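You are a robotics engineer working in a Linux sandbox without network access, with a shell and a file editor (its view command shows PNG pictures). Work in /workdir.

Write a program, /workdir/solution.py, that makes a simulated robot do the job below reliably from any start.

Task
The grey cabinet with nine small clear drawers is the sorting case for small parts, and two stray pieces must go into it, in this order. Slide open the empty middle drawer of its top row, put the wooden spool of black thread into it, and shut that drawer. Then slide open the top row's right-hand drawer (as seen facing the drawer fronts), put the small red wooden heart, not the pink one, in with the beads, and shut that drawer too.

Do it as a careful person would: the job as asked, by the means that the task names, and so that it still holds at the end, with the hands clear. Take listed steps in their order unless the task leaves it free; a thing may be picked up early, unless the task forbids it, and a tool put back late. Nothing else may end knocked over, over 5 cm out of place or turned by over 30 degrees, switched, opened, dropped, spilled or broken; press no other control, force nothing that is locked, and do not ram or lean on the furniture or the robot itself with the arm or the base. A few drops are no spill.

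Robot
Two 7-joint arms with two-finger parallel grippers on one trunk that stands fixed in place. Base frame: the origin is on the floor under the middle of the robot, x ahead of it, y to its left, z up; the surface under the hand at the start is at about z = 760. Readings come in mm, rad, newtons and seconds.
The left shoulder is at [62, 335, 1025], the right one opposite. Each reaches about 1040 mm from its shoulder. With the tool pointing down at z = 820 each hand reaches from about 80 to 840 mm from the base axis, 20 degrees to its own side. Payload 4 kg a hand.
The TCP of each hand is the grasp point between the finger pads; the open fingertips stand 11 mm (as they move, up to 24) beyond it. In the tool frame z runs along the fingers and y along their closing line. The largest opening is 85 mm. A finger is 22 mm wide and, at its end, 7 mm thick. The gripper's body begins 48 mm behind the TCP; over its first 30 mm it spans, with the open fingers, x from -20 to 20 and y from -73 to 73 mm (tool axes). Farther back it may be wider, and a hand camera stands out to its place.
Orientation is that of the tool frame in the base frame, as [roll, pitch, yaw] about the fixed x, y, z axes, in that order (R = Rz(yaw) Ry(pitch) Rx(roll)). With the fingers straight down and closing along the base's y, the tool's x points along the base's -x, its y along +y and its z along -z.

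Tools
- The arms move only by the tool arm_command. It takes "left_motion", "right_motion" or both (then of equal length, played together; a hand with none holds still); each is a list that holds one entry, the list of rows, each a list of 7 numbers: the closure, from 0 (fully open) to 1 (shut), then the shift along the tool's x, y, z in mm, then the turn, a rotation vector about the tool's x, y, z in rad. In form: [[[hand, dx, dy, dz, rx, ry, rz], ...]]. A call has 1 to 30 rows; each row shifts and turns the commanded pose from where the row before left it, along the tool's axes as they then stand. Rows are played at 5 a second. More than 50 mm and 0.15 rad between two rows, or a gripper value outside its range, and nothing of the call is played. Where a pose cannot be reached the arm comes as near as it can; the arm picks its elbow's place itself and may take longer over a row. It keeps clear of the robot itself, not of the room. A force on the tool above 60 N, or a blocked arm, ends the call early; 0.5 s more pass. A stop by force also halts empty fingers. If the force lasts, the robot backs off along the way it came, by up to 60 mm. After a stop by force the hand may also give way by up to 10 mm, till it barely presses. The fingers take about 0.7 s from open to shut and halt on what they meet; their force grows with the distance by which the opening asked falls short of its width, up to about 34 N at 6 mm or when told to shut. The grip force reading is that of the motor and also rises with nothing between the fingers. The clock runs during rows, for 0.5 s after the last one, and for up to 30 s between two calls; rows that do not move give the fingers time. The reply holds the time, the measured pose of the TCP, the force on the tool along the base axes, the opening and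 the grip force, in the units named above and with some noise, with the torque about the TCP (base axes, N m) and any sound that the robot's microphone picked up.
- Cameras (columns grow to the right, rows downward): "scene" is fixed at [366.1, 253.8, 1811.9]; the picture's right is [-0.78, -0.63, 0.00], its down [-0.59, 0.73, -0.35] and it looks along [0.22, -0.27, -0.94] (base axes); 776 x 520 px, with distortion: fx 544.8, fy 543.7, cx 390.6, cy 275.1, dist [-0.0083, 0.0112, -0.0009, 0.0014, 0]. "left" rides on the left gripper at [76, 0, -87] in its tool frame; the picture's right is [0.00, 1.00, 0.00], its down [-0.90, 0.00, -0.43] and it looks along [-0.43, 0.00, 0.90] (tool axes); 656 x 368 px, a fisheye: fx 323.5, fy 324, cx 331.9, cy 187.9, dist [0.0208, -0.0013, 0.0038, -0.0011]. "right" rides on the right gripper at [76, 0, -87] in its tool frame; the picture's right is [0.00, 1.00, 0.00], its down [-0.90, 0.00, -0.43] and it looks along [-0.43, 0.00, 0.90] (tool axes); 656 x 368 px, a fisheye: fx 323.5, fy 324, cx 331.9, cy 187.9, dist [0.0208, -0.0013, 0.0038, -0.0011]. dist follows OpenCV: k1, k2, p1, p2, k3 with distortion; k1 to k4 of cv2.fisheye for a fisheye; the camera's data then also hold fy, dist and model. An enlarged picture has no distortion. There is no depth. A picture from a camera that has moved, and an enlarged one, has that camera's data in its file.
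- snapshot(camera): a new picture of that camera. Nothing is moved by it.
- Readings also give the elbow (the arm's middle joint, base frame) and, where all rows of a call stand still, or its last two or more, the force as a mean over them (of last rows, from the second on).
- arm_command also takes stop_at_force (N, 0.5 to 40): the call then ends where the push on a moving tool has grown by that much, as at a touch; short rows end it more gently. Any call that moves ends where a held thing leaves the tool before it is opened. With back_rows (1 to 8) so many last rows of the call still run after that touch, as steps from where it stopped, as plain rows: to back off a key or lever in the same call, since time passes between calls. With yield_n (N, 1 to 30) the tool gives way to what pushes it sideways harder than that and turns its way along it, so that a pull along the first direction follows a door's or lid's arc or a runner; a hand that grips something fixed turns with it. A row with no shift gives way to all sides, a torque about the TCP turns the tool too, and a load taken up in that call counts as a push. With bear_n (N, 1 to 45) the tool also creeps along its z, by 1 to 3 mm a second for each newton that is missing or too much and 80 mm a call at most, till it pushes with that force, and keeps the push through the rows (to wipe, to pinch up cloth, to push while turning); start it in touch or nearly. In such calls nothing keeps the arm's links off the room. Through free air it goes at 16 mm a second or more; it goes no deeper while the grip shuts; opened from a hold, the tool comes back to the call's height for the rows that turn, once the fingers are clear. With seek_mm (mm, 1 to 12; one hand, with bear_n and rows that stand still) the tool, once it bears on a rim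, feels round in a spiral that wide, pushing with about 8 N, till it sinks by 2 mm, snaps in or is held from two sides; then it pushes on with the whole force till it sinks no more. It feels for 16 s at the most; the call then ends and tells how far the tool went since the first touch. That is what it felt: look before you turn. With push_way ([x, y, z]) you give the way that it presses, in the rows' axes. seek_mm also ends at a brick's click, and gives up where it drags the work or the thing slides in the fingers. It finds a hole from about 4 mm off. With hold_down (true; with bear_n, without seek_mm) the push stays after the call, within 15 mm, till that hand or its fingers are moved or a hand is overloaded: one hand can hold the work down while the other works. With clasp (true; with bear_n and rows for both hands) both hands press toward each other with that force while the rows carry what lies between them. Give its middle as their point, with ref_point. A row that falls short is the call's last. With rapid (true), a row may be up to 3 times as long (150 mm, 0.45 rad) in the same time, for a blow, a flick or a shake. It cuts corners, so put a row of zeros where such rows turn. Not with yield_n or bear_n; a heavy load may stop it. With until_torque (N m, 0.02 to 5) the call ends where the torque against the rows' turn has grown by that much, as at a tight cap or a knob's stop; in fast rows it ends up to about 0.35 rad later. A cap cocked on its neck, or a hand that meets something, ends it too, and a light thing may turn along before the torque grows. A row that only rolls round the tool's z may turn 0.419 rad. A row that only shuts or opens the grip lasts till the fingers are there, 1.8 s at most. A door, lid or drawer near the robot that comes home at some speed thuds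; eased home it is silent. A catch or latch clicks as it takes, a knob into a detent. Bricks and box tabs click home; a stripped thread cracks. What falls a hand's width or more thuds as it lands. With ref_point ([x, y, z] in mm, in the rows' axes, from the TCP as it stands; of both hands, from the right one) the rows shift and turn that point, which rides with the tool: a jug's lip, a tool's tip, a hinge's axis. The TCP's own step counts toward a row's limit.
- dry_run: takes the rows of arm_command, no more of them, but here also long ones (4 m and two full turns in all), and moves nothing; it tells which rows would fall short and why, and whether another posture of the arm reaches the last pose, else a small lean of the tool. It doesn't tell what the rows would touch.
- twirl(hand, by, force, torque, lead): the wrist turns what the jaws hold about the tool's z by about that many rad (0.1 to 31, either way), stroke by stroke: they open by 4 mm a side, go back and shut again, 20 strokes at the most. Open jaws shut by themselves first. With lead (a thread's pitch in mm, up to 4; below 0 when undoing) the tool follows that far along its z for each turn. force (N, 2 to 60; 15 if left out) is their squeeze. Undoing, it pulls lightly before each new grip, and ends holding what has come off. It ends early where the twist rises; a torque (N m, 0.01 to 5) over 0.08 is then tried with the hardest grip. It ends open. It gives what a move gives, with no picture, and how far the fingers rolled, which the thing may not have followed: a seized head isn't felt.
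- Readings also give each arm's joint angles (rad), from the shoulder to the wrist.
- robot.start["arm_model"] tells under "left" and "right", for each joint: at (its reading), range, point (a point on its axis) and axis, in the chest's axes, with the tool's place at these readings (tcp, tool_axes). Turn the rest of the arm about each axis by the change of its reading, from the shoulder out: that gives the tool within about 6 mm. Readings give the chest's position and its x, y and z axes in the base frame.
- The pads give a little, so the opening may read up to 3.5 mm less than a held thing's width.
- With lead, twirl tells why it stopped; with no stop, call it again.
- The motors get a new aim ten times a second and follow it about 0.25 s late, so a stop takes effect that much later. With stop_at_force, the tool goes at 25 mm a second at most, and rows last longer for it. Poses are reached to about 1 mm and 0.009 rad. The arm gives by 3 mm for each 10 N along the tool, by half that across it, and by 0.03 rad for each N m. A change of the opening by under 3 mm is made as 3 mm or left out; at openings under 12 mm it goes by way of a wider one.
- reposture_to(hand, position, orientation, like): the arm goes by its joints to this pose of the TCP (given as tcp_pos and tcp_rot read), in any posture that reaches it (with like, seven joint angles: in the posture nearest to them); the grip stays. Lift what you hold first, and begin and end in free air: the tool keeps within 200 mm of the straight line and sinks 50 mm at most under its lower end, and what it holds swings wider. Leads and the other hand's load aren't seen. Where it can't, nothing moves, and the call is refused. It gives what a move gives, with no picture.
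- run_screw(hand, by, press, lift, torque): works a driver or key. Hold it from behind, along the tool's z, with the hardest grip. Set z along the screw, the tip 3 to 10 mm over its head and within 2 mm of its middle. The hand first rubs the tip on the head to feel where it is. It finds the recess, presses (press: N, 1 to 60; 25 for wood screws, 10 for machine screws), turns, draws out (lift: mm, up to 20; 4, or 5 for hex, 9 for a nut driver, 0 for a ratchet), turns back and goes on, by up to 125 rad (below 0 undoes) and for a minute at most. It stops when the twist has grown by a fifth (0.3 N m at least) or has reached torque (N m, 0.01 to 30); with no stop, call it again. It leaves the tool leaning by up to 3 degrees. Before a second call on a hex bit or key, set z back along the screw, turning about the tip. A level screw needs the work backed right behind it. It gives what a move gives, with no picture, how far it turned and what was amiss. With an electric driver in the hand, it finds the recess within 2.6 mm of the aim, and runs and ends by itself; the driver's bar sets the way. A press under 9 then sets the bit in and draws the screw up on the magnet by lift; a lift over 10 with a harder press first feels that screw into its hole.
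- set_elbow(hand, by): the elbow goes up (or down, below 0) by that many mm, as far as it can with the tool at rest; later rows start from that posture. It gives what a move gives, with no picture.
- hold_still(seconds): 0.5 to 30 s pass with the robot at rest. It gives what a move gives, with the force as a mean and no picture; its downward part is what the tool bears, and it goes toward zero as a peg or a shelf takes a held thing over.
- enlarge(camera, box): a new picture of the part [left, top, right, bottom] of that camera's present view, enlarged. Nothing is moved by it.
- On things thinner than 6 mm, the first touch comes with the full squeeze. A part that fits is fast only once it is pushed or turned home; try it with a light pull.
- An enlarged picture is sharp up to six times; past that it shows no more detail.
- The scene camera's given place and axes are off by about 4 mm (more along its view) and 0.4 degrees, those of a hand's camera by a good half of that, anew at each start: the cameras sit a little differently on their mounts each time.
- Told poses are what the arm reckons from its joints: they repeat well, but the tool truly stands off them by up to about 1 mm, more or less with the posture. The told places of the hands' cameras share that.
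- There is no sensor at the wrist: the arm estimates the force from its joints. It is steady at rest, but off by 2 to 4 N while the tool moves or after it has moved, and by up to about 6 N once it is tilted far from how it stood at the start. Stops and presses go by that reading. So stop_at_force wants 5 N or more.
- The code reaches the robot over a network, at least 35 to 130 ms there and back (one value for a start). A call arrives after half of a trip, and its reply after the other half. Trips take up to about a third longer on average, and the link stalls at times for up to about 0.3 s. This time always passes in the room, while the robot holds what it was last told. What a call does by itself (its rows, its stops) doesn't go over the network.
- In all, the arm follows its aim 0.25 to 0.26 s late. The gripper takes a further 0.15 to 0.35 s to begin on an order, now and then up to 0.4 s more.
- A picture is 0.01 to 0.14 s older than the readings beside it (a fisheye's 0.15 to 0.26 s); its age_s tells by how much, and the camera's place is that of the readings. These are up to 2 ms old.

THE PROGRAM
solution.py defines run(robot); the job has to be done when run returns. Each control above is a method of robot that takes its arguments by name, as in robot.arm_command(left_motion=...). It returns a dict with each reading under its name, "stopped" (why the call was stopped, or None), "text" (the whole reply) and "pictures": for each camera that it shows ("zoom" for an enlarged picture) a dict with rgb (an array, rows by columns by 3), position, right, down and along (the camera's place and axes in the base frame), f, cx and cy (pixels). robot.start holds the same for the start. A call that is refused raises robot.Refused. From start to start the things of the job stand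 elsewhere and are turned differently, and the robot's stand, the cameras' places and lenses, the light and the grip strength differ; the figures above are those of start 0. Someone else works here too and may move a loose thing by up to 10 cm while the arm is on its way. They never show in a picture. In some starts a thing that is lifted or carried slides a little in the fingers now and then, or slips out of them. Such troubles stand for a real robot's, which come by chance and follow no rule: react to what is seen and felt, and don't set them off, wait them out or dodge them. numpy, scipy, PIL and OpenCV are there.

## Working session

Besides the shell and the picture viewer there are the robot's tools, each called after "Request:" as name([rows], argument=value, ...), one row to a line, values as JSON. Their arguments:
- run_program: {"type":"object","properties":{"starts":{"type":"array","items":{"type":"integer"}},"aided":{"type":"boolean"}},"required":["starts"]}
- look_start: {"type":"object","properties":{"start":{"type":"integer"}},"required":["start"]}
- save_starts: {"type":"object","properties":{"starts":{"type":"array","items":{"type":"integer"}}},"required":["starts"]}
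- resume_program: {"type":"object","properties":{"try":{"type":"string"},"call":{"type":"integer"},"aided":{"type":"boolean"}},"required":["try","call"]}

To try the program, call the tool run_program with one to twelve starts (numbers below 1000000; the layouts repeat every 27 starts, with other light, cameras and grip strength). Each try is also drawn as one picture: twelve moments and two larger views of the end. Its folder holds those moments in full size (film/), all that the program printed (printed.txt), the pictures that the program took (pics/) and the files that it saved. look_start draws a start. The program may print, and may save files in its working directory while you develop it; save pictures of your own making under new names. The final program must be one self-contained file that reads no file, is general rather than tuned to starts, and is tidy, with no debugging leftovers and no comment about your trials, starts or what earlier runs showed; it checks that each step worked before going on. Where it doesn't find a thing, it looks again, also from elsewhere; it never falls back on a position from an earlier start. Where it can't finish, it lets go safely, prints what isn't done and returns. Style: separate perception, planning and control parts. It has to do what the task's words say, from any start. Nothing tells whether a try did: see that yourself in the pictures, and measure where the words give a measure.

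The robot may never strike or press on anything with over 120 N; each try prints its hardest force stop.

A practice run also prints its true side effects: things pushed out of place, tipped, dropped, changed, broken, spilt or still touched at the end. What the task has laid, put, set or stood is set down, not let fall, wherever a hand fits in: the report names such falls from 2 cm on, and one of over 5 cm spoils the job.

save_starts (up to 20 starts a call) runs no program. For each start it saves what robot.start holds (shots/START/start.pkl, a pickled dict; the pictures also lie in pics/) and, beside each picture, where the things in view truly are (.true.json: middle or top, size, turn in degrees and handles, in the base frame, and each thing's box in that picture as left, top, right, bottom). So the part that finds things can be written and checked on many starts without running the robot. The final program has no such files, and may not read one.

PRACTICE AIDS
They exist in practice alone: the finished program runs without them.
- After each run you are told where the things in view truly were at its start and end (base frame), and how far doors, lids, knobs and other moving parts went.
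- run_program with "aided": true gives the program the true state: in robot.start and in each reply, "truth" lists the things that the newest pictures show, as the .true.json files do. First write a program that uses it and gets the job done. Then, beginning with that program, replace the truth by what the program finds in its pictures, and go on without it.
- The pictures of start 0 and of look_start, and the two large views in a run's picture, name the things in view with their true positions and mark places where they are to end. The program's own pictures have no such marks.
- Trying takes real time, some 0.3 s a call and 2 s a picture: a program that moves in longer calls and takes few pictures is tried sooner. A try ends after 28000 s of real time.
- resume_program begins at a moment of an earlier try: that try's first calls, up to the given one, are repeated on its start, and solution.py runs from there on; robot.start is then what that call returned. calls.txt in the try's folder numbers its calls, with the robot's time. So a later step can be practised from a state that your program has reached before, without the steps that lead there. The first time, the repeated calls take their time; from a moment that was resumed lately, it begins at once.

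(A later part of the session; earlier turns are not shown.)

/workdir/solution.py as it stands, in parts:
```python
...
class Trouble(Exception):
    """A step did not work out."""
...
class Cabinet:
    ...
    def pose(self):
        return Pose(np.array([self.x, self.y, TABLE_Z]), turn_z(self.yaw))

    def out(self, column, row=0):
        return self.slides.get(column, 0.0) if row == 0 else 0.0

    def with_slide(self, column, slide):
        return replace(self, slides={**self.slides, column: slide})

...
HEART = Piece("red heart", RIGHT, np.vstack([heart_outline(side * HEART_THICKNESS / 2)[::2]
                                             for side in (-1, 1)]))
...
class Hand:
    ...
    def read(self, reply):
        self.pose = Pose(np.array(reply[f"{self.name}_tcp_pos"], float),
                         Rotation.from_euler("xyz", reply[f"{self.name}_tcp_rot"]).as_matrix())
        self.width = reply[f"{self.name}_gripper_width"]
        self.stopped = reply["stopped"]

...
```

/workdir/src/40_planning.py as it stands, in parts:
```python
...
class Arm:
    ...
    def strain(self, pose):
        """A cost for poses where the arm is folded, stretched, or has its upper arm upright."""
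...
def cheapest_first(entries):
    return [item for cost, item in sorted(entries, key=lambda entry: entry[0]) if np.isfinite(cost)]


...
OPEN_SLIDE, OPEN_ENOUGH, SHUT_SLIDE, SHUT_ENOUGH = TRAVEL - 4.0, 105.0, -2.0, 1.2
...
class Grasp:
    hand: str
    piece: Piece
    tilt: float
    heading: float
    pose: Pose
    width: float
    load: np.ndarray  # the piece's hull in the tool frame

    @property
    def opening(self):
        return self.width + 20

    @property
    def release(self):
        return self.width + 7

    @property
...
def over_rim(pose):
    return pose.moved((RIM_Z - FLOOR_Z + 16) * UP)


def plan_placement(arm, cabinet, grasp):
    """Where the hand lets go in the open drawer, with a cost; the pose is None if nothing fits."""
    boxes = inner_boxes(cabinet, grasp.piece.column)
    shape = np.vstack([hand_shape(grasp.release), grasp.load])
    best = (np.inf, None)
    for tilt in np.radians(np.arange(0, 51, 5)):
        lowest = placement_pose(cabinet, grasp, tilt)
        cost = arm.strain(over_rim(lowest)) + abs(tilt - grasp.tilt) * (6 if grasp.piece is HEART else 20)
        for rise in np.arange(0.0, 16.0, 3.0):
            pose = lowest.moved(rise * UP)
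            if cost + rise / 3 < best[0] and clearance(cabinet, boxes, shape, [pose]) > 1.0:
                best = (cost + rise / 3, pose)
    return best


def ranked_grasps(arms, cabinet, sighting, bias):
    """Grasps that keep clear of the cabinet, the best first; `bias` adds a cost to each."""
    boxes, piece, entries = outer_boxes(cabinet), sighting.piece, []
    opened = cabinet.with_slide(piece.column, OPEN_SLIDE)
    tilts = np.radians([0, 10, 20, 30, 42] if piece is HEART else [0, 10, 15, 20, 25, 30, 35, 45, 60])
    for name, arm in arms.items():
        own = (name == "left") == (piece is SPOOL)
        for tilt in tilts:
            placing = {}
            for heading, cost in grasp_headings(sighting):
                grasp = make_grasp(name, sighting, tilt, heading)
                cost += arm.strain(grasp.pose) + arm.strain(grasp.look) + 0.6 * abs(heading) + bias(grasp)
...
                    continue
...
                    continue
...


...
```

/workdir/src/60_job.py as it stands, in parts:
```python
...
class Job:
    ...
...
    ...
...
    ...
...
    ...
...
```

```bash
                if not np.isfinite(cost):
                    continue
                room = min(clearance(cabinet, boxes, hand_shape(FULL_OPENING), [grasp.look]),
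                           clearance(cabinet, boxes, hand_shape(grasp.opening), line(grasp.look, grasp.pose)))
                if room < 5:
                    continue
                size = round(grasp.width / 10)
                if size not in placing:
                    placing[size] = plan_placement(arm, opened, grasp)[0]
                cost += placing[size] + max(0.0, 20 - room) / 5 + tilt * (14 if piece is HEART else 1)
                entries.append((cost + (0 if own else 3), grasp))
    return cheapest_first(entries)


def can_carry(arm, joints, cabinet, start, grasp):
    """Whether the arm, from this posture, can take the piece so and bring it into its drawer."""
    _, joints = plan_route(arm, joints, cabinet, hand_shape(FULL_OPENING), start, grasp.look,
                           [grasp.pose, grasp.lifted])
    start = grasp.lifted
    if joints is not None and cabinet.out(grasp.piece.column) < OPEN_ENOUGH:
        waiting = waiting_pose(arm, cabinet, grasp)
        _, joints = plan_route(arm, joints, cabinet, grasp.shape, start, waiting)
        start, cabinet = waiting, cabinet.with_slide(grasp.piece.column, OPEN_SLIDE)
    _, place = plan_placement(arm, cabinet, grasp)
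    if joints is None or place is None:
        return False
    return plan_route(arm, joints, cabinet, grasp.shape, start, over_rim(place), [place])[0] is not None
'''
open(p,'w').write(s)

p='src/10_head.py'; s=open(p).read()
s=s.replace("from dataclasses import dataclass, field, replace\n","from dataclasses import dataclass, field, replace\nfrom itertools import islice\n")
open(p,'w').write(s)

p='src/20_geometry.py'; s=open(p).read()
s=s.replace('''    match: float  # 0 to 1, how well its model fits the picture
''','''    match: float  # 0 to 1, how well its model fits the picture

    @property
    def lying(self):
        return abs(self.pose.R[2, 2]) < 0.5

    @property
    def stowed(self):
        return self.level > TABLE_Z

    @property
    def sure(self):
        return self.match > (0.78 if self.piece is HEART and not self.stowed else 0.62)
''')
s=s.replace("BEAD_HEIGHT = 19.0","BEAD_HEIGHT, BEADS_DEPTH = 19.0, 58.0")
open(p,'w').write(s)

p='src/32_pieces.py'; s=open(p).read()
i=s.index('def hidden_by_cabinet'); j=s.index('def supports')
s=s[:i]+'''def hidden_by_cabinet(cabinet, eye, point):
    """Whether the line of sight passes through the cabinet, or through the beads on its way down."""
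    x, y, z = cabinet.pose.to_local(point + np.linspace(0, 1, 150)[:, None] * (eye - point)).T
    body = (x > 14) & (x < CABINET_DEPTH) & (np.abs(y) < CABINET_HALF_WIDTH) & (z < CABINET_HEIGHT - 2)
    beads = ((np.abs(x + cabinet.out(RIGHT) - BEADS_DEPTH / 2) < BEADS_DEPTH / 2) & (z[0] < FLOOR_Z)
             & (np.abs(y - RIGHT * COLUMN_PITCH) < INNER_HALF_WIDTH) & (np.abs(z - FLOOR_Z - 10) < 10))
    return bool(np.any(body | beads))


'''+s[j:]
open(p,'w').write(s)
E
cat > src/50_control.py <<'E'


# ======================================================================================
# Control
# ======================================================================================

class Hand:
    """One arm with its gripper and its camera."""

    def __init__(self, robot, name):
        self.robot, self.name, self.arm = robot, name, Arm(robot.start, name)
        self.mount = np.zeros(6)
        self.grasp = None  # how it holds a piece, while it does
        self.read(robot.start)
        self.aim, self.opening = self.pose, FULL_OPENING

    @property
    def shape(self):
        return self.grasp.shape if self.grasp else hand_shape(self.opening)

    def read(self, reply):
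        self.pose = Pose(np.array(reply[f"{self.name}_tcp_pos"], float),
                         Rotation.from_euler("xyz", reply[f"{self.name}_tcp_rot"]).as_matrix())
        self.joints = np.array(reply[f"{self.name}_joint angles"], float)
        self.width, self.stopped = reply[f"{self.name}_gripper_width"], reply["stopped"]

    def check_hold(self):
        if self.grasp and self.width < self.grasp.width / 2:
            piece, self.grasp = self.grasp.piece, None
            raise Trouble(f"the {piece.name} slipped out of the {self.name} hand")

    def play(self, poses, **options):
        """Runs through the poses, one to a row. False if the arm was stopped or fell short."""
        closure = float(np.clip(1 - self.opening / FULL_OPENING, 0, 1))
        for first in range(0, len(poses), 30):
            part, rows = poses[first:first + 30], []
            for last, pose in zip([self.aim] + part, part):
                shift, rotation = last.gap(pose)
                rows.append([closure, *(last.R.T @ shift).tolist(), *rotation.tolist()])
            self.read(self.robot.arm_command(**{f"{self.name}_motion": [rows]}, **options))
            arrived = not self.stopped and self.pose.near(part[-1], 8.0, 0.05)
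            self.aim = part[-1] if arrived else self.pose
            self.check_hold()
            if not arrived:
                return False
        return True

    def steps(self, goals, stride):
        """Poses along straight lines through the goals, eased at the ends of each."""
        poses, ramp = [], [0.4] if stride > 3 else []
        for start, goal in zip([self.aim, *goals], goals):
            shift, rotation = start.gap(goal)
            rows = max(np.linalg.norm(shift) / stride, np.linalg.norm(rotation) / 0.13)
            if rows > 0.01:
                sizes = np.cumsum(ramp + [1.0] * int(np.ceil(rows)) + ramp)
                poses += [start.toward(goal, share) for share in sizes / sizes[-1]]
        return poses

    def move(self, *goals, stride=35.0):
        if not self.play(self.steps(goals, min(stride, 22.0) if self.grasp else stride)):
            raise Trouble(f"the {self.name} arm did not get through: {self.stopped or 'it fell short'}")

    def feel(self, goal, stride, force=6.0):
        """Moves slowly toward the goal and stops at a touch. True if it got there untouched."""
        return self.play(self.steps([goal], stride), stop_at_force=force)

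    def reposture(self, pose, joints):
        try:
            self.read(self.robot.reposture_to(
                hand=self.name, position=pose.p.tolist(), like=joints.tolist(),
                orientation=Rotation.from_matrix(pose.R).as_euler("xyz").tolist()))
        except self.robot.Refused as refusal:
            raise Trouble(f"the {self.name} arm cannot change its posture: {refusal}") from refusal
        self.aim = pose if self.pose.near(pose, 5.0, 0.03) else self.pose

    def grip(self, opening):
        self.opening = opening
        self.play([self.aim] * 2)

    def release(self, opening):
        self.grasp = None
        self.grip(opening)

    def rest(self):
        self.read(self.robot.hold_still(seconds=0.5))
        self.check_hold()

    def snapshot(self):
        self.rest()
        return self.robot.snapshot(camera=self.name)["pictures"][self.name]

    def picture(self):
        return Picture(self.snapshot(), self.mount)

    def take(self, grasp):
        """From the grasp's look pose: closes on the piece and lifts it. False if that failed."""
        self.opening = grasp.opening
        self.move(grasp.look, grasp.pose.backed(35), stride=15.0)
        above = grasp.pose.moved(6 * UP) if grasp.piece is HEART else grasp.pose
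        if self.feel(above, 5.0) and (grasp.piece is not HEART or self.find_table(grasp)):
            self.grip(0.0)
            if abs(self.width - grasp.width) < 8:
                self.grasp = grasp
                self.move(grasp.lifted, stride=12.0)
                return True
            self.grip(grasp.opening)
        self.move(grasp.look, stride=15.0)
        return False

    def find_table(self, grasp):
        """Touches the table, then rises by as much as the fingertips sink in closing, and a little."""
        sinking = (fingertip(grasp.width) - fingertip(grasp.opening)) * np.cos(grasp.tilt)
        self.feel(grasp.pose.moved(-10 * UP), 1.0, force=5.0)
        height = self.pose.p[2] + sinking + 0.9 - grasp.pose.p[2]
        if not self.stopped or height > 3.0:
            return False
        self.aim = self.pose
        self.move(grasp.pose.moved(height * UP), stride=3.0)
        return True

    def set_down(self, pose):
        """Lowers the held piece to the pose, or till it touches, and lets go. False if it stuck high."""
        start, opening = self.aim, self.grasp.release
        if self.feel(pose.moved(14 * UP), 5.0):
            self.feel(pose, 1.5, force=5.0)
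        low = self.pose.p[2] < pose.p[2] + BEAD_HEIGHT + 6
        if low:
            self.release(opening)
        self.move(Pose(np.append(self.aim.p[:2], start.p[2]), self.aim.R), stride=12.0)
        return low

    def pull_tab(self, pinch, shift):
        """Pinches a drawer's tab, moves it by the shift and lets go. Returns the shift that it made."""
        away = -30 * shift_axis(pinch) + 5 * UP
        self.opening = FULL_OPENING
        self.move(pinch.moved(away))
        made = np.zeros(3)
        if self.feel(pinch, 5.0):
            self.grip(0.0)
            if abs(self.width - TAB_WIDTH) < 6:
                length = np.linalg.norm(shift)
                if self.play(self.steps([pinch.moved(shift * max(0.0, 1 - 8 / length))], 7.0)):
                    self.play(self.steps([pinch.moved(shift)], 2.0))
                made = self.pose.p - pinch.p
            self.grip(FULL_OPENING)
        self.move(self.aim.moved(away), stride=15.0)
        return made
E
python3 - <<'E'
p='/workdir/src/50_control.py'; s=open(p).read()
s=s.replace("        away = -30 * shift_axis(pinch) + 5 * UP\n","        away = 30 * np.cross(pinch.R[:, 1], UP) + 5 * UP\n")
open(p,'w').write(s)
p='/workdir/src/20_geometry.py'; s=open(p).read()
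s=s.replace('''    def toward(self, other, share):''','''    def near(self, other, distance, angle):
        shift, rotation = self.gap(other)
        return np.linalg.norm(shift) < distance and np.linalg.norm(rotation) < angle

    def toward(self, other, share):''')
open(p,'w').write(s)
E
cat > src/60_job.py <<'E'


# ======================================================================================
# The job
# ======================================================================================

class Job:
    def __init__(self, robot):
        self.robot = robot
        self.hands = {name: Hand(robot, name) for name in SIDES}
        self.cabinet = None
        self.pictures = []     # not yet searched for every piece; they give hints only
        self.last_seen = {}    # piece -> where it was last seen or held
        self.failed = []       # grasps that did not work

    def other(self, hand):
        return self.hands["right" if hand.name == "left" else "left"]

    # ---- Getting about ---------------------------------------------------------------

    def go_home(self, hand):
        """Brings an empty hand to its place at the side, in the posture that ways start from."""
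        arm = hand.arm
        if not hand.aim.near(arm.home, 5.0, 0.05):
            route, _ = plan_route(arm, hand.joints, self.cabinet, hand.shape, hand.aim, arm.home)
            route = route or next(clear_routes(arm, self.cabinet, hand.shape, hand.aim, arm.home), None)
            if route is None:
                raise Trouble(f"the {hand.name} hand has no clear way back")
            hand.opening = FULL_OPENING
            hand.play(hand.steps(route, 35.0))
        if not hand.aim.near(arm.home, 5.0, 0.05) or np.abs(hand.joints - HOME_JOINTS).max() > 0.35:
            if hand.pose.p[2] < TABLE_Z + 150 or hand.pose.p[0] > self.cabinet.x - 150:
                hand.move(hand.aim.moved([-60.0, 0.0, max(0.0, arm.home.p[2] + 60 - hand.pose.p[2])]))
            hand.reposture(arm.home, HOME_JOINTS)

    def travel(self, hand, goal, then=()):
        """Moves a hand through free air, with the other one out of its way."""
        if not self.other(hand).grasp:
            self.go_home(self.other(hand))
        route, _ = plan_route(hand.arm, hand.joints, self.cabinet, hand.shape, hand.aim, goal, then)
        if route is None and not hand.grasp:
            self.go_home(hand)
            route, _ = plan_route(hand.arm, hand.joints, self.cabinet, hand.shape, hand.aim, goal, then)
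        if route is None:
            raise Trouble(f"the {hand.name} hand has no way to {goal.p.round()}")
        hand.move(*route)

    # ---- The cabinet -----------------------------------------------------------------

    def survey(self):
        """Finds the cabinet, and with it how each hand's camera sits."""
        for hand in (self.hands["right"], self.hands["left"]):
            for index, pose in enumerate(survey_poses(hand.arm)):
                hand.reposture(pose, SURVEY_JOINTS)
                first = hand.snapshot()
                rough = search_cabinet(Picture(first))
                seen = len(measure_labels(Picture(first), rough, 8.0)) >= 5
                hand.reposture(hand.arm.home, HOME_JOINTS)
                if seen and self.calibrate(hand, first, self.cabinet or rough, rough, index):
                    break
            else:
                raise Trouble(f"the {hand.name} camera does not find the cabinet")

    def calibrate(self, hand, first, cabinet, rough, index):
        self.cabinet, view = cabinet, front_views(cabinet, MIDDLE)[index]
        route, _ = plan_route(hand.arm, hand.joints, cabinet, hand.shape, hand.aim, view)
        if route is None:
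            return False
        hand.move(*route)
        second = hand.snapshot()
        result = calibrate_mount([(first, rough), (second, search_cabinet(Picture(second)))])
        if result:
            hand.mount, self.cabinet = result
            self.pictures += [Picture(first, hand.mount), Picture(second, hand.mount)]
        self.go_home(hand)
        return bool(result)

    def look_at_drawer(self, hand, column):
        """Measures where the cabinet stands and how far the drawer is out."""
        for view in front_views(self.cabinet, column):
            self.travel(hand, view, [tab_pose(self.cabinet, column)])
            picture = hand.picture()
            found = (fit_cabinet(picture, self.cabinet, column)
                     or fit_cabinet(picture, replace(search_cabinet(picture), slides=self.cabinet.slides), column))
            if found:
                self.cabinet = found
                return picture
        raise Trouble("the drawer fronts are not seen")

    def slide(self, hand, column, opened):
        """Opens or shuts a top drawer, and sees that it is so."""
        for stroke in range(5):
            self.look_at_drawer(hand, column)
            out, inward = self.cabinet.out(column), self.cabinet.pose.R[:, 0]
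            if out >= OPEN_ENOUGH if opened else out <= SHUT_ENOUGH:
                return
            if stroke < 4:
                shift = (out - (OPEN_SLIDE if opened else SHUT_SLIDE)) * inward
                made = hand.pull_tab(tab_pose(self.cabinet, column), shift)
                self.cabinet = self.cabinet.with_slide(column, max(0.0, out - made @ inward))
        raise Trouble(f"the drawer does not {'open' if opened else 'shut'}")

    # ---- Finding a piece -------------------------------------------------------------

    def look_at(self, point, distance):
        """A picture of a place by the hand that sees it best; None if neither can."""
        views = cheapest_first((cost, (hand, pose)) for hand in self.hands.values()
                               for cost, pose in view_poses(hand.arm, self.cabinet, point, distance))
        for hand, pose in views[:6]:
            if plan_route(hand.arm, HOME_JOINTS, self.cabinet, hand_shape(FULL_OPENING), hand.arm.home, pose)[0]:
                self.travel(hand, pose)
                return hand.picture()
        return None

    def hints(self, piece, pictures):
        """Places that look like the piece, those that most pictures agree on first."""
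        found = [s for picture in pictures if picture
                 for s in find_piece(picture, piece, self.cabinet) if s.match > 0.5]
        votes = [sum(other.match - 0.4 for other in found if np.linalg.norm(other.pose.p - s.pose.p) < 25) + s.match
                 for s in found]
        return [s.pose.p for s in cheapest_first(zip(np.negative(votes), found))]

    def places_to_inspect(self, piece):
        """Ever wider guesses at where the piece is; each look is only taken when its turn comes."""
        if piece in self.last_seen:
            yield self.last_seen[piece]
            if self.cabinet.out(piece.column) > 30:
                yield self.cabinet.at(piece.column, 0, self.cabinet.out(piece.column) / 2, 0.0, FLOOR_Z + 10)
        else:
            yield from self.hints(piece, self.pictures)[:3]
        for hand in self.hands.values():
            self.go_home(hand)
        scene = Picture(self.robot.snapshot(camera="scene")["pictures"]["scene"])
        yield from self.hints(piece, [scene] + [hand.picture() for hand in self.hands.values()])[:4]
        for point in search_points(self.cabinet):
            yield from self.hints(piece, [self.look_at(point, 380.0)])[:2]

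    def sight(self, piece, picture):
        """The piece, if a picture shows it beyond doubt and from close by."""
        for sighting in find_piece(picture, piece, self.cabinet):
            if sighting.sure and np.linalg.norm(sighting.pose.p - picture.pose.p) < 430:
                self.last_seen[piece] = sighting.pose.p
                return sighting
        return None

    def find(self, piece):
        inspected = []
        for point in self.places_to_inspect(piece):
            if sum(np.linalg.norm(point - other) < 30 for other in inspected) < 2:
                picture = self.look_at(point, 230.0 if point[2] > TABLE_Z + FLOOR_Z else 300.0)
                sighting = picture and self.sight(piece, picture)
                if sighting:
                    return sighting
                inspected.append(point)
        return None

    # ---- Moving a piece --------------------------------------------------------------

    def choose_grasp(self, sighting, cabinet, current=None):
        """The best grasp that can be carried through; it keeps to the current one where it can."""
        def bias(grasp):
            cost = 8.0 * sum(grasp.pose.near(other.pose, 20.0, 0.5) for other in self.failed)
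            return cost + (2.0 if current and not grasp.pose.near(current.pose, 200.0, 0.08) else 0.0)

        arms = {name: hand.arm for name, hand in self.hands.items()}
        for grasp in ranked_grasps(arms, cabinet, sighting, bias)[:12]:
            arm = arms[grasp.hand]
            if can_carry(arm, HOME_JOINTS, cabinet, arm.home, grasp):
                return grasp
        return None

    def pick(self, grasp):
        """Takes the piece, after a look from just above it has shown it where the grasp expects it."""
        for _ in range(4):
            hand = self.hands[grasp.hand]
            hand.opening = FULL_OPENING
            if not can_carry(hand.arm, hand.joints, self.cabinet, hand.aim, grasp):
                self.go_home(hand)
            self.travel(hand, grasp.look, [grasp.pose])
            sighting = self.sight(grasp.piece, hand.picture())
            aimed, grasp = grasp, sighting and self.choose_grasp(sighting, self.cabinet, grasp)
            if grasp is None:
                raise Trouble(f"the {aimed.piece.name} is no longer where it can be taken")
            if grasp.hand == aimed.hand and grasp.pose.near(aimed.pose, 12.0, 0.2):
                if hand.take(grasp):
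                    return hand
                self.failed.append(grasp)
                break
        raise Trouble(f"the fingers missed the {grasp.piece.name}")

    def put(self, hand):
        """Sets the held piece down in its open drawer. True if it is then seen there."""
        piece = hand.grasp.piece
        _, place = plan_placement(hand.arm, self.cabinet, hand.grasp)
        if place is None:
            raise Trouble(f"the hand does not fit into the drawer with the {piece.name}")
        self.travel(hand, over_rim(place), [place])
        if not hand.set_down(place):
            raise Trouble(f"the {piece.name} met something on its way into the drawer")
        hand.grip(FULL_OPENING)
        self.last_seen[piece] = place.p
        sighting = self.sight(piece, hand.picture())
        return bool(sighting and sighting.stowed)

    def put_back(self, hand):
        """Sets a held piece down on the table."""
        grasp, waiting = hand.grasp, waiting_pose(hand.arm, self.cabinet, hand.grasp)
        self.travel(hand, waiting)
        hand.set_down(waiting.moved(-LIFT * UP))
        self.last_seen[grasp.piece] = np.append(waiting.p[:2], TABLE_Z + 10)

    def bring(self, sighting):
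        """Opens the drawer and puts the piece in; one that the drawer would cover is taken first."""
        piece = sighting.piece
        opener = self.hands["left" if piece is SPOOL else "right"]
        is_open = self.cabinet.out(piece.column) >= OPEN_ENOUGH
        grasp = self.choose_grasp(sighting, self.cabinet.with_slide(piece.column, OPEN_SLIDE))
        if grasp:
            if not is_open:
                self.slide(opener, piece.column, opened=True)
            return self.put(self.pick(grasp))
        if self.cabinet.out(piece.column) > SHUT_ENOUGH:
            self.slide(opener, piece.column, opened=False)
        grasp = self.choose_grasp(sighting, self.cabinet)
        if grasp is None:
            raise Trouble(f"the {piece.name} lies where no hand can take it")
        hand = self.pick(grasp)
        self.travel(hand, waiting_pose(hand.arm, self.cabinet, hand.grasp))
        self.slide(self.other(hand), piece.column, opened=True)
        return self.put(hand)

    def stow(self, piece):
        """Tries till the piece is seen in its drawer."""
        for _ in range(8):
            try:
                self.free_hands()
                sighting = self.find(piece)
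                if sighting is None:
                    break
                if sighting.stowed or self.bring(sighting):
                    return
            except Trouble as trouble:
                print(f"{trouble}; trying again")
                for hand in self.hands.values():
                    if hand.opening == 0.0 and not hand.grasp:
                        self.last_seen[piece] = np.append(hand.pose.p[:2], TABLE_Z + 10)
        raise Trouble(f"the {piece.name} is not found, or does not get into its drawer")

    def free_hands(self):
        for hand in self.hands.values():
            if hand.grasp:
                self.put_back(hand)
            if hand.opening < FULL_OPENING:
                hand.grip(FULL_OPENING)

    def shut(self, piece):
        self.slide(self.hands["left" if piece is SPOOL else "right"], piece.column, opened=False)

    def withdraw(self):
        self.free_hands()
        if self.cabinet:
            for hand in self.hands.values():
                self.go_home(hand)


def run(robot):
    job = Job(robot)
    steps = [("find the cabinet", job.survey),
             ("put the spool into the top middle drawer", lambda: job.stow(SPOOL)),
             ("shut the top middle drawer", lambda: job.shut(SPOOL)),
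             ("put the red heart into the top right drawer", lambda: job.stow(HEART)),
             ("shut the top right drawer", lambda: job.shut(HEART))]
    try:
        while steps:
            steps[0][1]()
            steps.pop(0)
        print("Done: both pieces are in their drawers, and the drawers are shut.")
    except (Trouble, robot.Refused) as trouble:
        print(f"Stopped because {trouble}. Not done: {'; '.join(name for name, _ in steps)}.")
    try:
        job.withdraw()
    except (Trouble, robot.Refused) as trouble:
        print(f"The hands could not be withdrawn: {trouble}.")
E
cat > dev/t14.py <<'E'
# offline planning test over all layouts
exec(open('/workdir/dev/lib.py').read())
rad=np.radians
for s in range(int(sys.argv[1]),int(sys.argv[2])):
    st=L(f'shots/{s}/start.pkl'); T=start_truth(s); arms={n:Arm(st,n) for n in SIDES}
    h=T[MID]['handles'][0]; cab=Cabinet(h[0]+7.6,h[1],0.); out=[]
    for pc,k in ((SPOOL,'thread spool'),(HEART,'wooden heart')):
        C=T[k]['centre']; sg=Sighting(pc,resting_pose(pc,False,TABLE_Z,C[0],C[1],rad(T[k]['yaw'])),TABLE_Z,1.)
        t=time.time()
        for mode,c in (('open',cab.with_slide(pc.column,OPEN_SLIDE)),('shut',cab)):
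            G=ranked_grasps(arms,c,sg,lambda g:0); g=None
            for i,x in enumerate(G[:12]):
                if can_carry(arms[x.hand],HOME_JOINTS,c,arms[x.hand].home,x): g=x; break
            if g: break
        if g is None: out.append(f'{pc.name} NONE {len(G)}'); continue
        cost,pl=plan_placement(arms[g.hand],cab.with_slide(pc.column,OPEN_SLIDE),g)
        out.append(f"{pc.name[:5]} {C[0]-cab.x:.0f},{C[1]-cab.y:.0f} {mode} #{i} {g.hand[0]} t{np.degrees(g.tilt):.0f} h{np.degrees(g.heading):.0f} w{g.width:.0f} pl t{np.degrees(np.arccos(-pl.R[2,2])):.0f} z{pl.p[2]:.0f} c{cost:.1f} {time.time()-t:.1f}s")
    # drawer views
    bad=[]
    for n,a in arms.items():
        for col in (0,-1):
            for sl in (0,113):
                c=cab.with_slide(col,sl)
                for i,v in enumerate(front_views(c,col)):
                    r,_=plan_route(a,HOME_JOINTS,c,hand_shape(85),a.home,v,[tab_pose(c,col),tab_pose(c.with_slide(col,113-sl),col),front_views(c.with_slide(col,113-sl),col)[0]])
                    if r is None: bad.append((n[0],col,sl,i))
    print(s,round(cab.x),cab.y,' | '.join(out),bad,flush=True)
E
(python3 dev/t14.py 0 14 > /tmp/a.txt 2>&1 & python3 dev/t14.py 14 27 > /tmp/b.txt 2>&1; wait; cat /tmp/a.txt /tmp/b.txt)
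```

```text
0 730 70.0 spool -297,225 open #0 l t15 h75 w27 pl t15 z953 c0.0 0.2s | red h -91,-228 open #0 r t30 h73 w32 pl t20 z942 c1.0 0.1s []
1 730 20.0 spool -124,205 open #0 l t20 h0 w28 pl t20 z953 c0.0 0.2s | red h -331,-155 open #0 r t0 h18 w32 pl t15 z941 c1.6 0.1s []
2 780 20.0 spool -332,-72 open #0 l t30 h0 w28 pl t30 z953 c0.0 0.2s | red h -229,-215 open #0 r t0 h-4 w32 pl t20 z941 c2.4 0.1s []
3 780 -30.0 spool -330,205 open #0 l t35 h45 w27 pl t35 z953 c0.0 0.2s | red h -126,-254 open #0 r t0 h-97 w29 pl t20 z942 c2.1 0.1s []
4 780 20.0 spool -232,293 open #0 l t30 h-45 w27 pl t30 z954 c0.0 0.2s | red h -194,-147 open #0 r t20 h56 w32 pl t20 z943 c1.3 0.1s []
5 780 20.0 spool -283,276 open #0 l t30 h-60 w28 pl t30 z953 c0.0 0.2s | red h -284,-265 open #0 r t0 h-3 w32 pl t20 z941 c2.5 0.1s []
6 730 -30.0 spool -143,116 open #0 l t30 h0 w28 pl t30 z953 c0.0 0.2s | red h -171,-308 open #0 r t0 h-70 w32 pl t10 z940 c1.3 0.1s [('r', -1, 113, 2)]
7 780 -30.0 spool -281,103 open #0 l t35 h15 w27 pl t35 z953 c0.0 0.2s | red h -170,-149 open #0 r t42 h-15 w32 pl t20 z943 c2.5 0.1s []
8 780 -30.0 spool -189,-88 open #0 l t35 h0 w28 pl t35 z953 c0.0 0.2s | red h -193,-283 open #0 r t0 h-29 w32 pl t20 z941 c2.1 0.1s []
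9 780 20.0 spool -201,113 open #0 l t30 h0 w28 pl t30 z953 c0.0 0.2s | red h -300,-252 open #0 r t0 h-2 w32 pl t20 z941 c2.5 0.1s []
10 730 20.0 spool -268,84 open #0 l t20 h0 w28 pl t20 z953 c0.0 0.2s | red h -157,-268 open #0 r t0 h-83 w32 pl t15 z941 c1.6 0.1s []
11 730 20.0 spool -332,-34 open #0 l t20 h0 w28 pl t20 z953 c0.0 0.2s | red h -267,-214 open #0 r t0 h20 w32 pl t15 z941 c1.6 0.1s []
12 830 -30.0 spool -154,279 open #0 l t45 h15 w27 pl t45 z952 c0.0 0.2s | red h -192,-312 open #0 r t0 h-24 w32 pl t20 z941 c3.5 0.1s []
13 730 20.0 spool -330,335 open #0 l t25 h-90 w28 pl t25 z954 c0.0 0.2s | red h -144,-288 open #0 r t0 h28 w32 pl t15 z941 c1.6 0.1s []
14 780 70.0 spool -193,-72 open #0 l t30 h0 w28 pl t30 z953 c0.0 0.2s | red h -246,-184 open #0 r t0 h46 w32 pl t20 z941 c3.3 0.1s []
15 780 20.0 spool -127,-70 open #0 r t45 h75 w27 pl t45 z952 c0.0 0.2s | red h -88,-288 open #0 r t0 h31 w32 pl t20 z941 c2.7 0.1s []
16 780 20.0 spool -156,251 open #0 l t30 h0 w28 pl t30 z953 c0.0 0.2s | red h -104,-230 open #0 r t30 h54 w32 pl t25 z944 c1.5 0.1s []
17 780 20.0 spool -248,203 open #0 l t30 h30 w28 pl t30 z953 c0.0 0.2s | red h -136,-178 shut #0 r t0 h-32 w32 pl t20 z941 c2.4 0.1s []
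18 780 -30.0 spool -319,313 open #0 l t35 h60 w28 pl t35 z953 c0.0 0.2s | red h -291,-143 open #0 r t0 h-56 w32 pl t20 z941 c2.1 0.1s []
19 730 70.0 spool -162,-5 open #0 l t45 h15 w27 pl t45 z952 c0.0 0.2s | red h -116,-342 open #0 r t0 h23 w32 pl t15 z941 c2.1 0.1s []
20 780 -30.0 spool -135,333 open #0 l t35 h0 w28 pl t35 z953 c0.0 0.2s | red h -185,-151 open #0 r t30 h-42 w32 pl t20 z942 c1.3 0.1s []
21 780 20.0 spool -152,35 open #0 l t45 h0 w28 pl t45 z955 c1.0 0.2s | red h -96,-255 open #0 r t0 h-41 w32 pl t20 z941 c2.5 0.1s []
22 730 20.0 spool -160,-42 open #0 l t45 h0 w28 pl t45 z955 c1.0 0.2s | red h -113,-314 open #0 r t0 h24 w32 pl t15 z941 c1.6 0.1s []
23 780 20.0 spool -154,36 open #0 l t45 h0 w28 pl t45 z955 c1.0 0.2s | red h -160,-217 open #0 r t20 h25 w32 pl t25 z944 c1.5 0.1s []
24 780 20.0 spool -258,118 open #0 l t30 h15 w27 pl t30 z954 c0.0 0.2s | red h -122,-222 open #0 r t30 h94 w32 pl t25 z944 c1.5 0.1s []
25 830 20.0 spool -254,20 open #0 l t35 h0 w28 pl t35 z953 c0.0 0.2s | red h -143,-262 open #0 r t0 h-53 w32 pl t20 z941 c4.1 0.1s []
26 780 70.0 spool -309,68 open #0 l t25 h15 w27 pl t25 z954 c0.0 0.2s | red h -341,-147 open #0 r t0 h-16 w32 pl t20 z941 c3.2 0.1s []
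```

```bash
cd /workdir && python3 - <<'E'
p='src/40_planning.py'; s=open(p).read()
s=s.replace("""    load: np.ndarray  # the piece's hull in the tool frame
""","""    load: np.ndarray  # the piece's hull in the tool frame
    cost: float = 0.0
""")
s=s.replace("""                cost += placing[size] + max(0.0, 20 - room) / 5 + tilt * (14 if piece is HEART else 1)
                entries.append((cost + (0 if own else 3), grasp))
    return cheapest_first(entries)
""","""                cost += placing[size] + max(0.0, 25 - room) / 6 + (0 if own else 3)
                cost += 4 * (tilt > 0) + 14 * tilt if piece is HEART else tilt
                grasps.append(replace(grasp, cost=cost))
    return cheapest_first((grasp.cost, grasp) for grasp in grasps)
""").replace("boxes, piece, entries = outer","boxes, piece, grasps = outer")
s=s.replace("""        cost = arm.strain(over_rim(lowest)) + abs(tilt - grasp.tilt) * (6 if grasp.piece is HEART else 20)
""","""        cost = (arm.strain(over_rim(lowest)) + 12 * max(0.0, tilt - 0.62)
                + abs(tilt - grasp.tilt) * (6 if grasp.piece is HEART else 20))
""")
open(p,'w').write(s)
p='src/60_job.py'; s=open(p).read()
old=s[s.index("        is_open = self.cabinet.out(piece.column) >= OPEN_ENOUGH"):s.index("        hand = self.pick(grasp)\n        self.travel(hand, waiting")]
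new='''        late, early = (self.choose_grasp(sighting, self.cabinet.with_slide(piece.column, slide))
                       for slide in (OPEN_SLIDE, 0.0))
        if late and (early is None or late.cost < early.cost + 2):
            if self.cabinet.out(piece.column) < OPEN_ENOUGH:
                self.slide(opener, piece.column, opened=True)
            return self.put(self.pick(late))
        if early is None:
            raise Trouble(f"the {piece.name} lies where no hand can take it")
        if self.cabinet.out(piece.column) > SHUT_ENOUGH:
            self.slide(opener, piece.column, opened=False)
'''
s=s.replace(old,new).replace("        hand = self.pick(grasp)\n        self.travel(hand, waiting","        hand = self.pick(early)\n        self.travel(hand, waiting")
open(p,'w').write(s)
E
cat > dev/log.py <<'E'


# ---- dev only ----
_log=open('log.txt','w',buffering=1); _clock=[0.0]; _npic=[0]
def LOG(*a): _log.write(f'{_clock[0]:6.1f} '+' '.join(str(x) for x in a)+'\n')
def _f(x):
    if isinstance(x,Hand): return x.name
    if isinstance(x,Piece): return x.name
    if isinstance(x,Pose): return f"P({np.round(x.p,1).tolist()} t{np.degrees(np.arccos(np.clip(-x.R[2,2],-1,1))):.0f} h{np.degrees(np.arctan2(x.R[0,1],-x.R[1,1])):.0f})"
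    if isinstance(x,Sighting): return f"S({x.piece.name} {np.round(x.pose.p,1).tolist()} {'lying ' if x.lying else ''}m{x.match:.2f})"
    if isinstance(x,Grasp): return f"G({x.hand} {_f(x.pose)} w{x.width:.1f} c{x.cost:.1f})"
    if isinstance(x,Cabinet): return f"C({x.x:.1f} {x.y:.1f} {np.degrees(x.yaw):.2f} { {k:round(float(v),1) for k,v in x.slides.items()} })"
    if isinstance(x,np.ndarray): return str(np.round(x,1).tolist())
    if isinstance(x,(Picture,dict)): return f'pic{_npic[0]}'
    if isinstance(x,(list,tuple)): return '['+' '.join(_f(v) for v in x)+']'
    if isinstance(x,float): return f'{x:.1f}'
    return str(x)
def _trace(cls,name,after=None):
    fn=getattr(cls,name)
    def w(self,*a,**k):
        try: r=fn(self,*a,**k)
        except Trouble as e: LOG('  !',name,e); raise
        LOG(name,getattr(self,'name',''),_f(a),_f(list(k.values())) if k else '','->',_f(r),after(self) if after else ''); return r
    setattr(cls,name,w)
for _n in ('calibrate','look_at_drawer'): _trace(Job,_n,lambda s:_f(s.cabinet))
for _n in ('sight','look_at','hints','choose_grasp','put','put_back'): _trace(Job,_n)
for _n in ('take','set_down','pull_tab','reposture','find_table','feel','grip'): _trace(Hand,_n,lambda s:f'at {_f(s.pose.p)} w{s.width}')
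class _Proxy:
    def __init__(s,r): s.r=r; s.start=r.start; s.Refused=r.Refused
    def __getattr__(s,n):
        def call(**k):
            rep=getattr(s.r,n)(**k)
            if 'clock' in rep: _clock[0]=rep['clock']
            if n=='snapshot':
                _npic[0]+=1
                import pickle; pickle.dump(rep['pictures'][k['camera']],open(f'p{_npic[0]}.pkl','wb'))
            if n=='arm_command':
                h='left' if 'left_motion' in k else 'right'
                extra=[l for l in rep['text'].split('\n') if 'sound' in l or 'heard' in l]
                if rep['stopped'] or extra: LOG('  STOP',h,rep['stopped'],extra,rep[h+'_tcp_pos'],'F',rep[h+'_wrist_force'],'w',rep[h+'_gripper_width'])
                if VERBOSE: LOG('    cmd',h,len(k[h+'_motion'][0]),rep[h+'_tcp_pos'],'F',rep[h+'_wrist_force'],'w',rep[h+'_gripper_width'],rep[h+'_joint angles'])
            return rep
        return call
VERBOSE=True
_run=run
def run(robot): _run(_Proxy(robot))
E
cat > dev/build.sh <<'E'
#!/bin/sh
cd /workdir; cat src/*.py "$@" > solution.py; python3 -c "import ast;ast.parse(open('solution.py').read())"; wc -l solution.py
E
chmod +x dev/build.sh; dev/build.sh dev/log.py
```

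```text
1361 solution.py
```

Request:
run_program(starts=[2,4,13,21])

```text
start 2: the program ran to its end; ended at 29 s after 8 calls; force stops 0; side effects: none; picture: runs/010_start2/film.png
truly, at the start (base frame, mm): top middle trimmings cabinet drawer middle [850.0, 20.0, 929.0], slid to 0.0 (shut 0.0, open 117.0); thread spool middle [448.0, -52.0, 781.0], turned 136.0 degrees; top middle trimmings cabinet drawer inside top [852.0, 20.0, 913.0], turned -90.0 degrees; top right trimmings cabinet drawer middle [850.0, -96.0, 929.0], slid to 0.0 (shut 0.0, open 117.0); wooden heart middle [551.0, -195.0, 762.0], turned -94.0 degrees; top right trimmings cabinet drawer inside top [851.0, -96.0, 913.0], turned -90.0 degrees
truly, at the end (base frame, mm): top middle trimmings cabinet drawer middle [850.0, 20.0, 929.0], slid to 0.0 (shut 0.0, open 117.0); thread spool middle [448.0, -52.0, 781.0], turned 136.0 degrees; top right trimmings cabinet drawer middle [850.0, -96.0, 929.0], slid to 0.0 (shut 0.0, open 117.0); wooden heart middle [551.0, -195.0, 762.0], turned -94.0 degrees; length of yarn middle [676.0, 347.0, 768.0]; wooden star middle [720.0, -417.0, 762.0], turned -65.0 degrees; wooden heart middle [715.0, -466.0, 762.0], turned -40.0 degrees; wooden star middle [720.0, -516.0, 762.0], turned -15.0 degrees; leaf-patterned jar middle [631.0, 651.0, 827.0], turned 90.0 degrees; pearl flower middle [755.0, -316.0, 762.0], turned -22.0 degrees; pearl flower middle [755.0, -298.0, 762.0], turned -39.0 degrees; pearl flower middle [755.0, -280.0, 762.0], turned -56.0 degrees; pearl flower middle [775.0, -316.0, 762.0], turned 63.0 degrees; pearl flower middle [755.0, -262.0, 762.0], turned -73.0 degrees; pearl flower middle [775.0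, -298.0, 762.0], turned 46.0 degrees; pearl flower middle [775.0, -280.0, 762.0], turned 29.0 degrees
truly, parts that move: top middle trimmings cabinet drawer slides from 0 (shut) to 117 (open) mm: 0 at the start, 0 to 0 on the way, 0 at the end; top right trimmings cabinet drawer slides from 0 (shut) to 117 (open) mm: 0 at the start, 0 to 0 on the way, 0 at the end; glue gun switch slides from 0 (shut) to 13 (open) mm: 0 at the start, 0 to 0 on the way, 0 at the end
Stopped because the right arm did not get through: it fell short. Not done: find the cabinet; put the spool into the top middle drawer; shut the top middle drawer; put the red heart into the top right drawer; shut the top right drawer.

start 4: the program ran to its end; ended at 242 s after 111 calls; force stops 0; side effects: none; picture: runs/010_start4/film.png
truly, at the start (base frame, mm): top middle trimmings cabinet drawer middle [850.0, 20.0, 929.0], slid to 0.0 (shut 0.0, open 117.0); thread spool middle [548.0, 313.0, 781.0], turned -35.0 degrees; top middle trimmings cabinet drawer inside top [852.0, 20.0, 913.0], turned -90.0 degrees; top right trimmings cabinet drawer middle [850.0, -96.0, 929.0], slid to 0.0 (shut 0.0, open 117.0); wooden heart middle [586.0, -127.0, 762.0], turned -34.0 degrees; top right trimmings cabinet drawer inside top [851.0, -96.0, 913.0], turned -90.0 degrees
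truly, at the end (base frame, mm): top middle trimmings cabinet drawer middle [847.0, 21.0, 929.0], slid to 0.0 (shut 0.0, open 117.0); thread spool middle [841.0, 22.0, 934.0], turned 10.0 degrees; top right trimmings cabinet drawer middle [846.0, -95.0, 929.0], slid to 0.1 (shut 0.0, open 117.0); wooden heart middle [850.0, -96.0, 915.0], turned -90.0 degrees; top right trimmings cabinet drawer inside top [848.0, -95.0, 913.0], turned -90.0 degrees; length of yarn middle [676.0, 347.0, 768.0]; wooden star middle [720.0, -417.0, 762.0], turned -65.0 degrees; wooden heart middle [715.0, -466.0, 762.0], turned -40.0 degrees; leaf-patterned jar middle [631.0, 651.0, 827.0], turned 90.0 degrees; wooden star middle [720.0, -516.0, 762.0], turned -15.0 degrees; pearl flower middle [755.0, -316.0, 762.0], turned -22.0 degrees; pearl flower middle [755.0, -298.0, 762.0], turned -39.0 degrees; pearl flower middle [755.0, -280.0, 762.0], turned -56.0 degrees; pearl flower middle [775.0, -316.0, 762.0], turned 63.0 degrees; pearl flower middle [755.0, -262.0, 762.0], turned -73.0 degrees; pearl flower middle [775.0, -298.0, 762.0], turned 46.0 degrees
truly, parts that move: top middle trimmings cabinet drawer slides from 0 (shut) to 117 (open) mm: 0 at the start, 0 to 112 on the way, 0 at the end; top right trimmings cabinet drawer slides from 0 (shut) to 117 (open) mm: 0 at the start, 0 to 112.1 on the way, 0.1 at the end; glue gun switch slides from 0 (shut) to 13 (open) mm: 0 at the start, 0 to 0 on the way, 0 at the end; glue gun trigger turns from 0 (shut) to 22 (open) degrees: -0 at the start, -0 to -0 on the way, -0 at the end; middle middle trimmings cabinet drawer slides from 0 (shut) to 117 (open) mm: 0 at the start, 0 to 0 on the way, 0 at the end; top left trimmings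 cabinet drawer slides from 0 (shut) to 117 (open) mm: 0 at the start, 0 to 0 on the way, 0 at the end; middle right trimmings cabinet drawer slides from 0 (shut) to 117 (open) mm: 0 at the start, 0 to 0 on the way, 0 at the end
Done: both pieces are in their drawers, and the drawers are shut.

start 13: the program ran to its end; ended at 263 s after 130 calls; force stops 0; side effects: none; picture: runs/010_start13/film.png
truly, at the start (base frame, mm): top middle trimmings cabinet drawer middle [800.0, 20.0, 929.0], slid to 0.0 (shut 0.0, open 117.0); thread spool middle [400.0, 355.0, 781.0], turned -70.0 degrees; top right trimmings cabinet drawer middle [800.0, -96.0, 929.0], slid to 0.0 (shut 0.0, open 117.0); wooden heart middle [586.0, -268.0, 762.0], turned 118.0 degrees; top right trimmings cabinet drawer inside top [801.0, -96.0, 913.0], turned -90.0 degrees; wooden bead middle [750.0, -132.0, 922.0], turned -90.0 degrees
truly, at the end (base frame, mm): top middle trimmings cabinet drawer middle [798.0, 20.0, 929.0], slid to 0.0 (shut 0.0, open 117.0); thread spool middle [789.0, 20.0, 934.0], turned 22.0 degrees; top middle trimmings cabinet drawer inside top [800.0, 20.0, 913.0], turned -89.0 degrees; top right trimmings cabinet drawer middle [799.0, -96.0, 929.0], slid to 0.0 (shut 0.0, open 117.0); top right trimmings cabinet drawer inside top [801.0, -96.0, 913.0], turned -89.0 degrees; length of yarn middle [626.0, 347.0, 768.0]; wooden star middle [670.0, -417.0, 762.0], turned -65.0 degrees; wooden heart middle [665.0, -466.0, 762.0], turned -40.0 degrees; wooden star middle [670.0, -516.0, 762.0], turned -15.0 degrees; pearl flower middle [705.0, -316.0, 762.0], turned -22.0 degrees; pearl flower middle [705.0, -298.0, 762.0], turned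 -39.0 degrees; leaf-patterned jar middle [581.0, 651.0, 827.0], turned 90.0 degrees; pearl flower middle [705.0, -280.0, 762.0], turned -56.0 degrees; pearl flower middle [725.0, -316.0, 762.0], turned 63.0 degrees; pearl flower middle [725.0, -298.0, 762.0], turned 46.0 degrees; pearl flower middle [705.0, -262.0, 762.0], turned -73.0 degrees
truly, parts that move: top middle trimmings cabinet drawer slides from 0 (shut) to 117 (open) mm: 0 at the start, 0 to 111.6 on the way, 0 at the end; top right trimmings cabinet drawer slides from 0 (shut) to 117 (open) mm: 0 at the start, 0 to 110.9 on the way, 0 at the end; middle right trimmings cabinet drawer slides from 0 (shut) to 117 (open) mm: 0 at the start, 0 to 0 on the way, 0 at the end; middle middle trimmings cabinet drawer slides from 0 (shut) to 117 (open) mm: 0 at the start, 0 to 0 on the way, 0 at the end; top left trimmings cabinet drawer slides from 0 (shut) to 117 (open) mm: 0 at the start, 0 to 0 on the way, 0 at the end; middle left trimmings cabinet drawer slides from 0 (shut) to 117 (open) mm: 0 at the start, 0 to 0 on the way, 0 at the end; bottom middle trimmings cabinet drawer slides from 0 (shut) to 117 (open) mm: 0 at the start, 0 to 0 on the way, 0 at the end
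the fingers missed the red heart; trying again
Done: both pieces are in their drawers, and the drawers are shut.

start 21: the program ran to its end; ended at 240 s after 112 calls; force stops 0; side effects: none; picture: runs/010_start21/film.png
truly, at the start (base frame, mm): top middle trimmings cabinet drawer middle [850.0, 20.0, 929.0], slid to 0.0 (shut 0.0, open 117.0); thread spool middle [628.0, 55.0, 781.0], turned -116.0 degrees; top right trimmings cabinet drawer middle [850.0, -96.0, 929.0], slid to 0.0 (shut 0.0, open 117.0); wooden heart middle [684.0, -235.0, 762.0], turned 49.0 degrees; top right trimmings cabinet drawer inside top [851.0, -96.0, 913.0], turned -90.0 degrees
truly, at the end (base frame, mm): top middle trimmings cabinet drawer middle [846.0, 20.0, 929.0], slid to 0.0 (shut 0.0, open 117.0); thread spool middle [835.0, 20.0, 934.0], turned -116.0 degrees; top right trimmings cabinet drawer middle [846.0, -96.0, 929.0], slid to 0.0 (shut 0.0, open 117.0); wooden heart middle [860.0, -96.0, 915.0], turned 90.0 degrees; top right trimmings cabinet drawer inside top [848.0, -96.0, 913.0], turned -90.0 degrees; length of yarn middle [676.0, 347.0, 768.0]; wooden star middle [720.0, -417.0, 762.0], turned -65.0 degrees; wooden heart middle [715.0, -466.0, 762.0], turned -40.0 degrees; wooden star middle [720.0, -516.0, 762.0], turned -15.0 degrees; leaf-patterned jar middle [631.0, 651.0, 827.0], turned 90.0 degrees; pearl flower middle [755.0, -316.0, 762.0], turned -22.0 degrees; pearl flower middle [755.0, -298.0, 762.0], turned -39.0 degrees; pearl flower middle [755.0, -280.0, 762.0], turned -56.0 degrees; pearl flower middle [775.0, -316.0, 762.0], turned 63.0 degrees; pearl flower middle [755.0, -262.0, 762.0], turned -73.0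 degrees; pearl flower middle [775.0, -298.0, 762.0], turned 46.0 degrees
truly, parts that move: top middle trimmings cabinet drawer slides from 0 (shut) to 117 (open) mm: 0 at the start, 0 to 111.4 on the way, 0 at the end; top right trimmings cabinet drawer slides from 0 (shut) to 117 (open) mm: 0 at the start, 0 to 112.6 on the way, 0 at the end; middle middle trimmings cabinet drawer slides from 0 (shut) to 117 (open) mm: 0 at the start, 0 to 0 on the way, 0 at the end; top left trimmings cabinet drawer slides from 0 (shut) to 117 (open) mm: 0 at the start, 0 to 0 on the way, 0 at the end; middle right trimmings cabinet drawer slides from 0 (shut) to 117 (open) mm: 0 at the start, 0 to 0 on the way, 0 at the end
Done: both pieces are in their drawers, and the drawers are shut.
```

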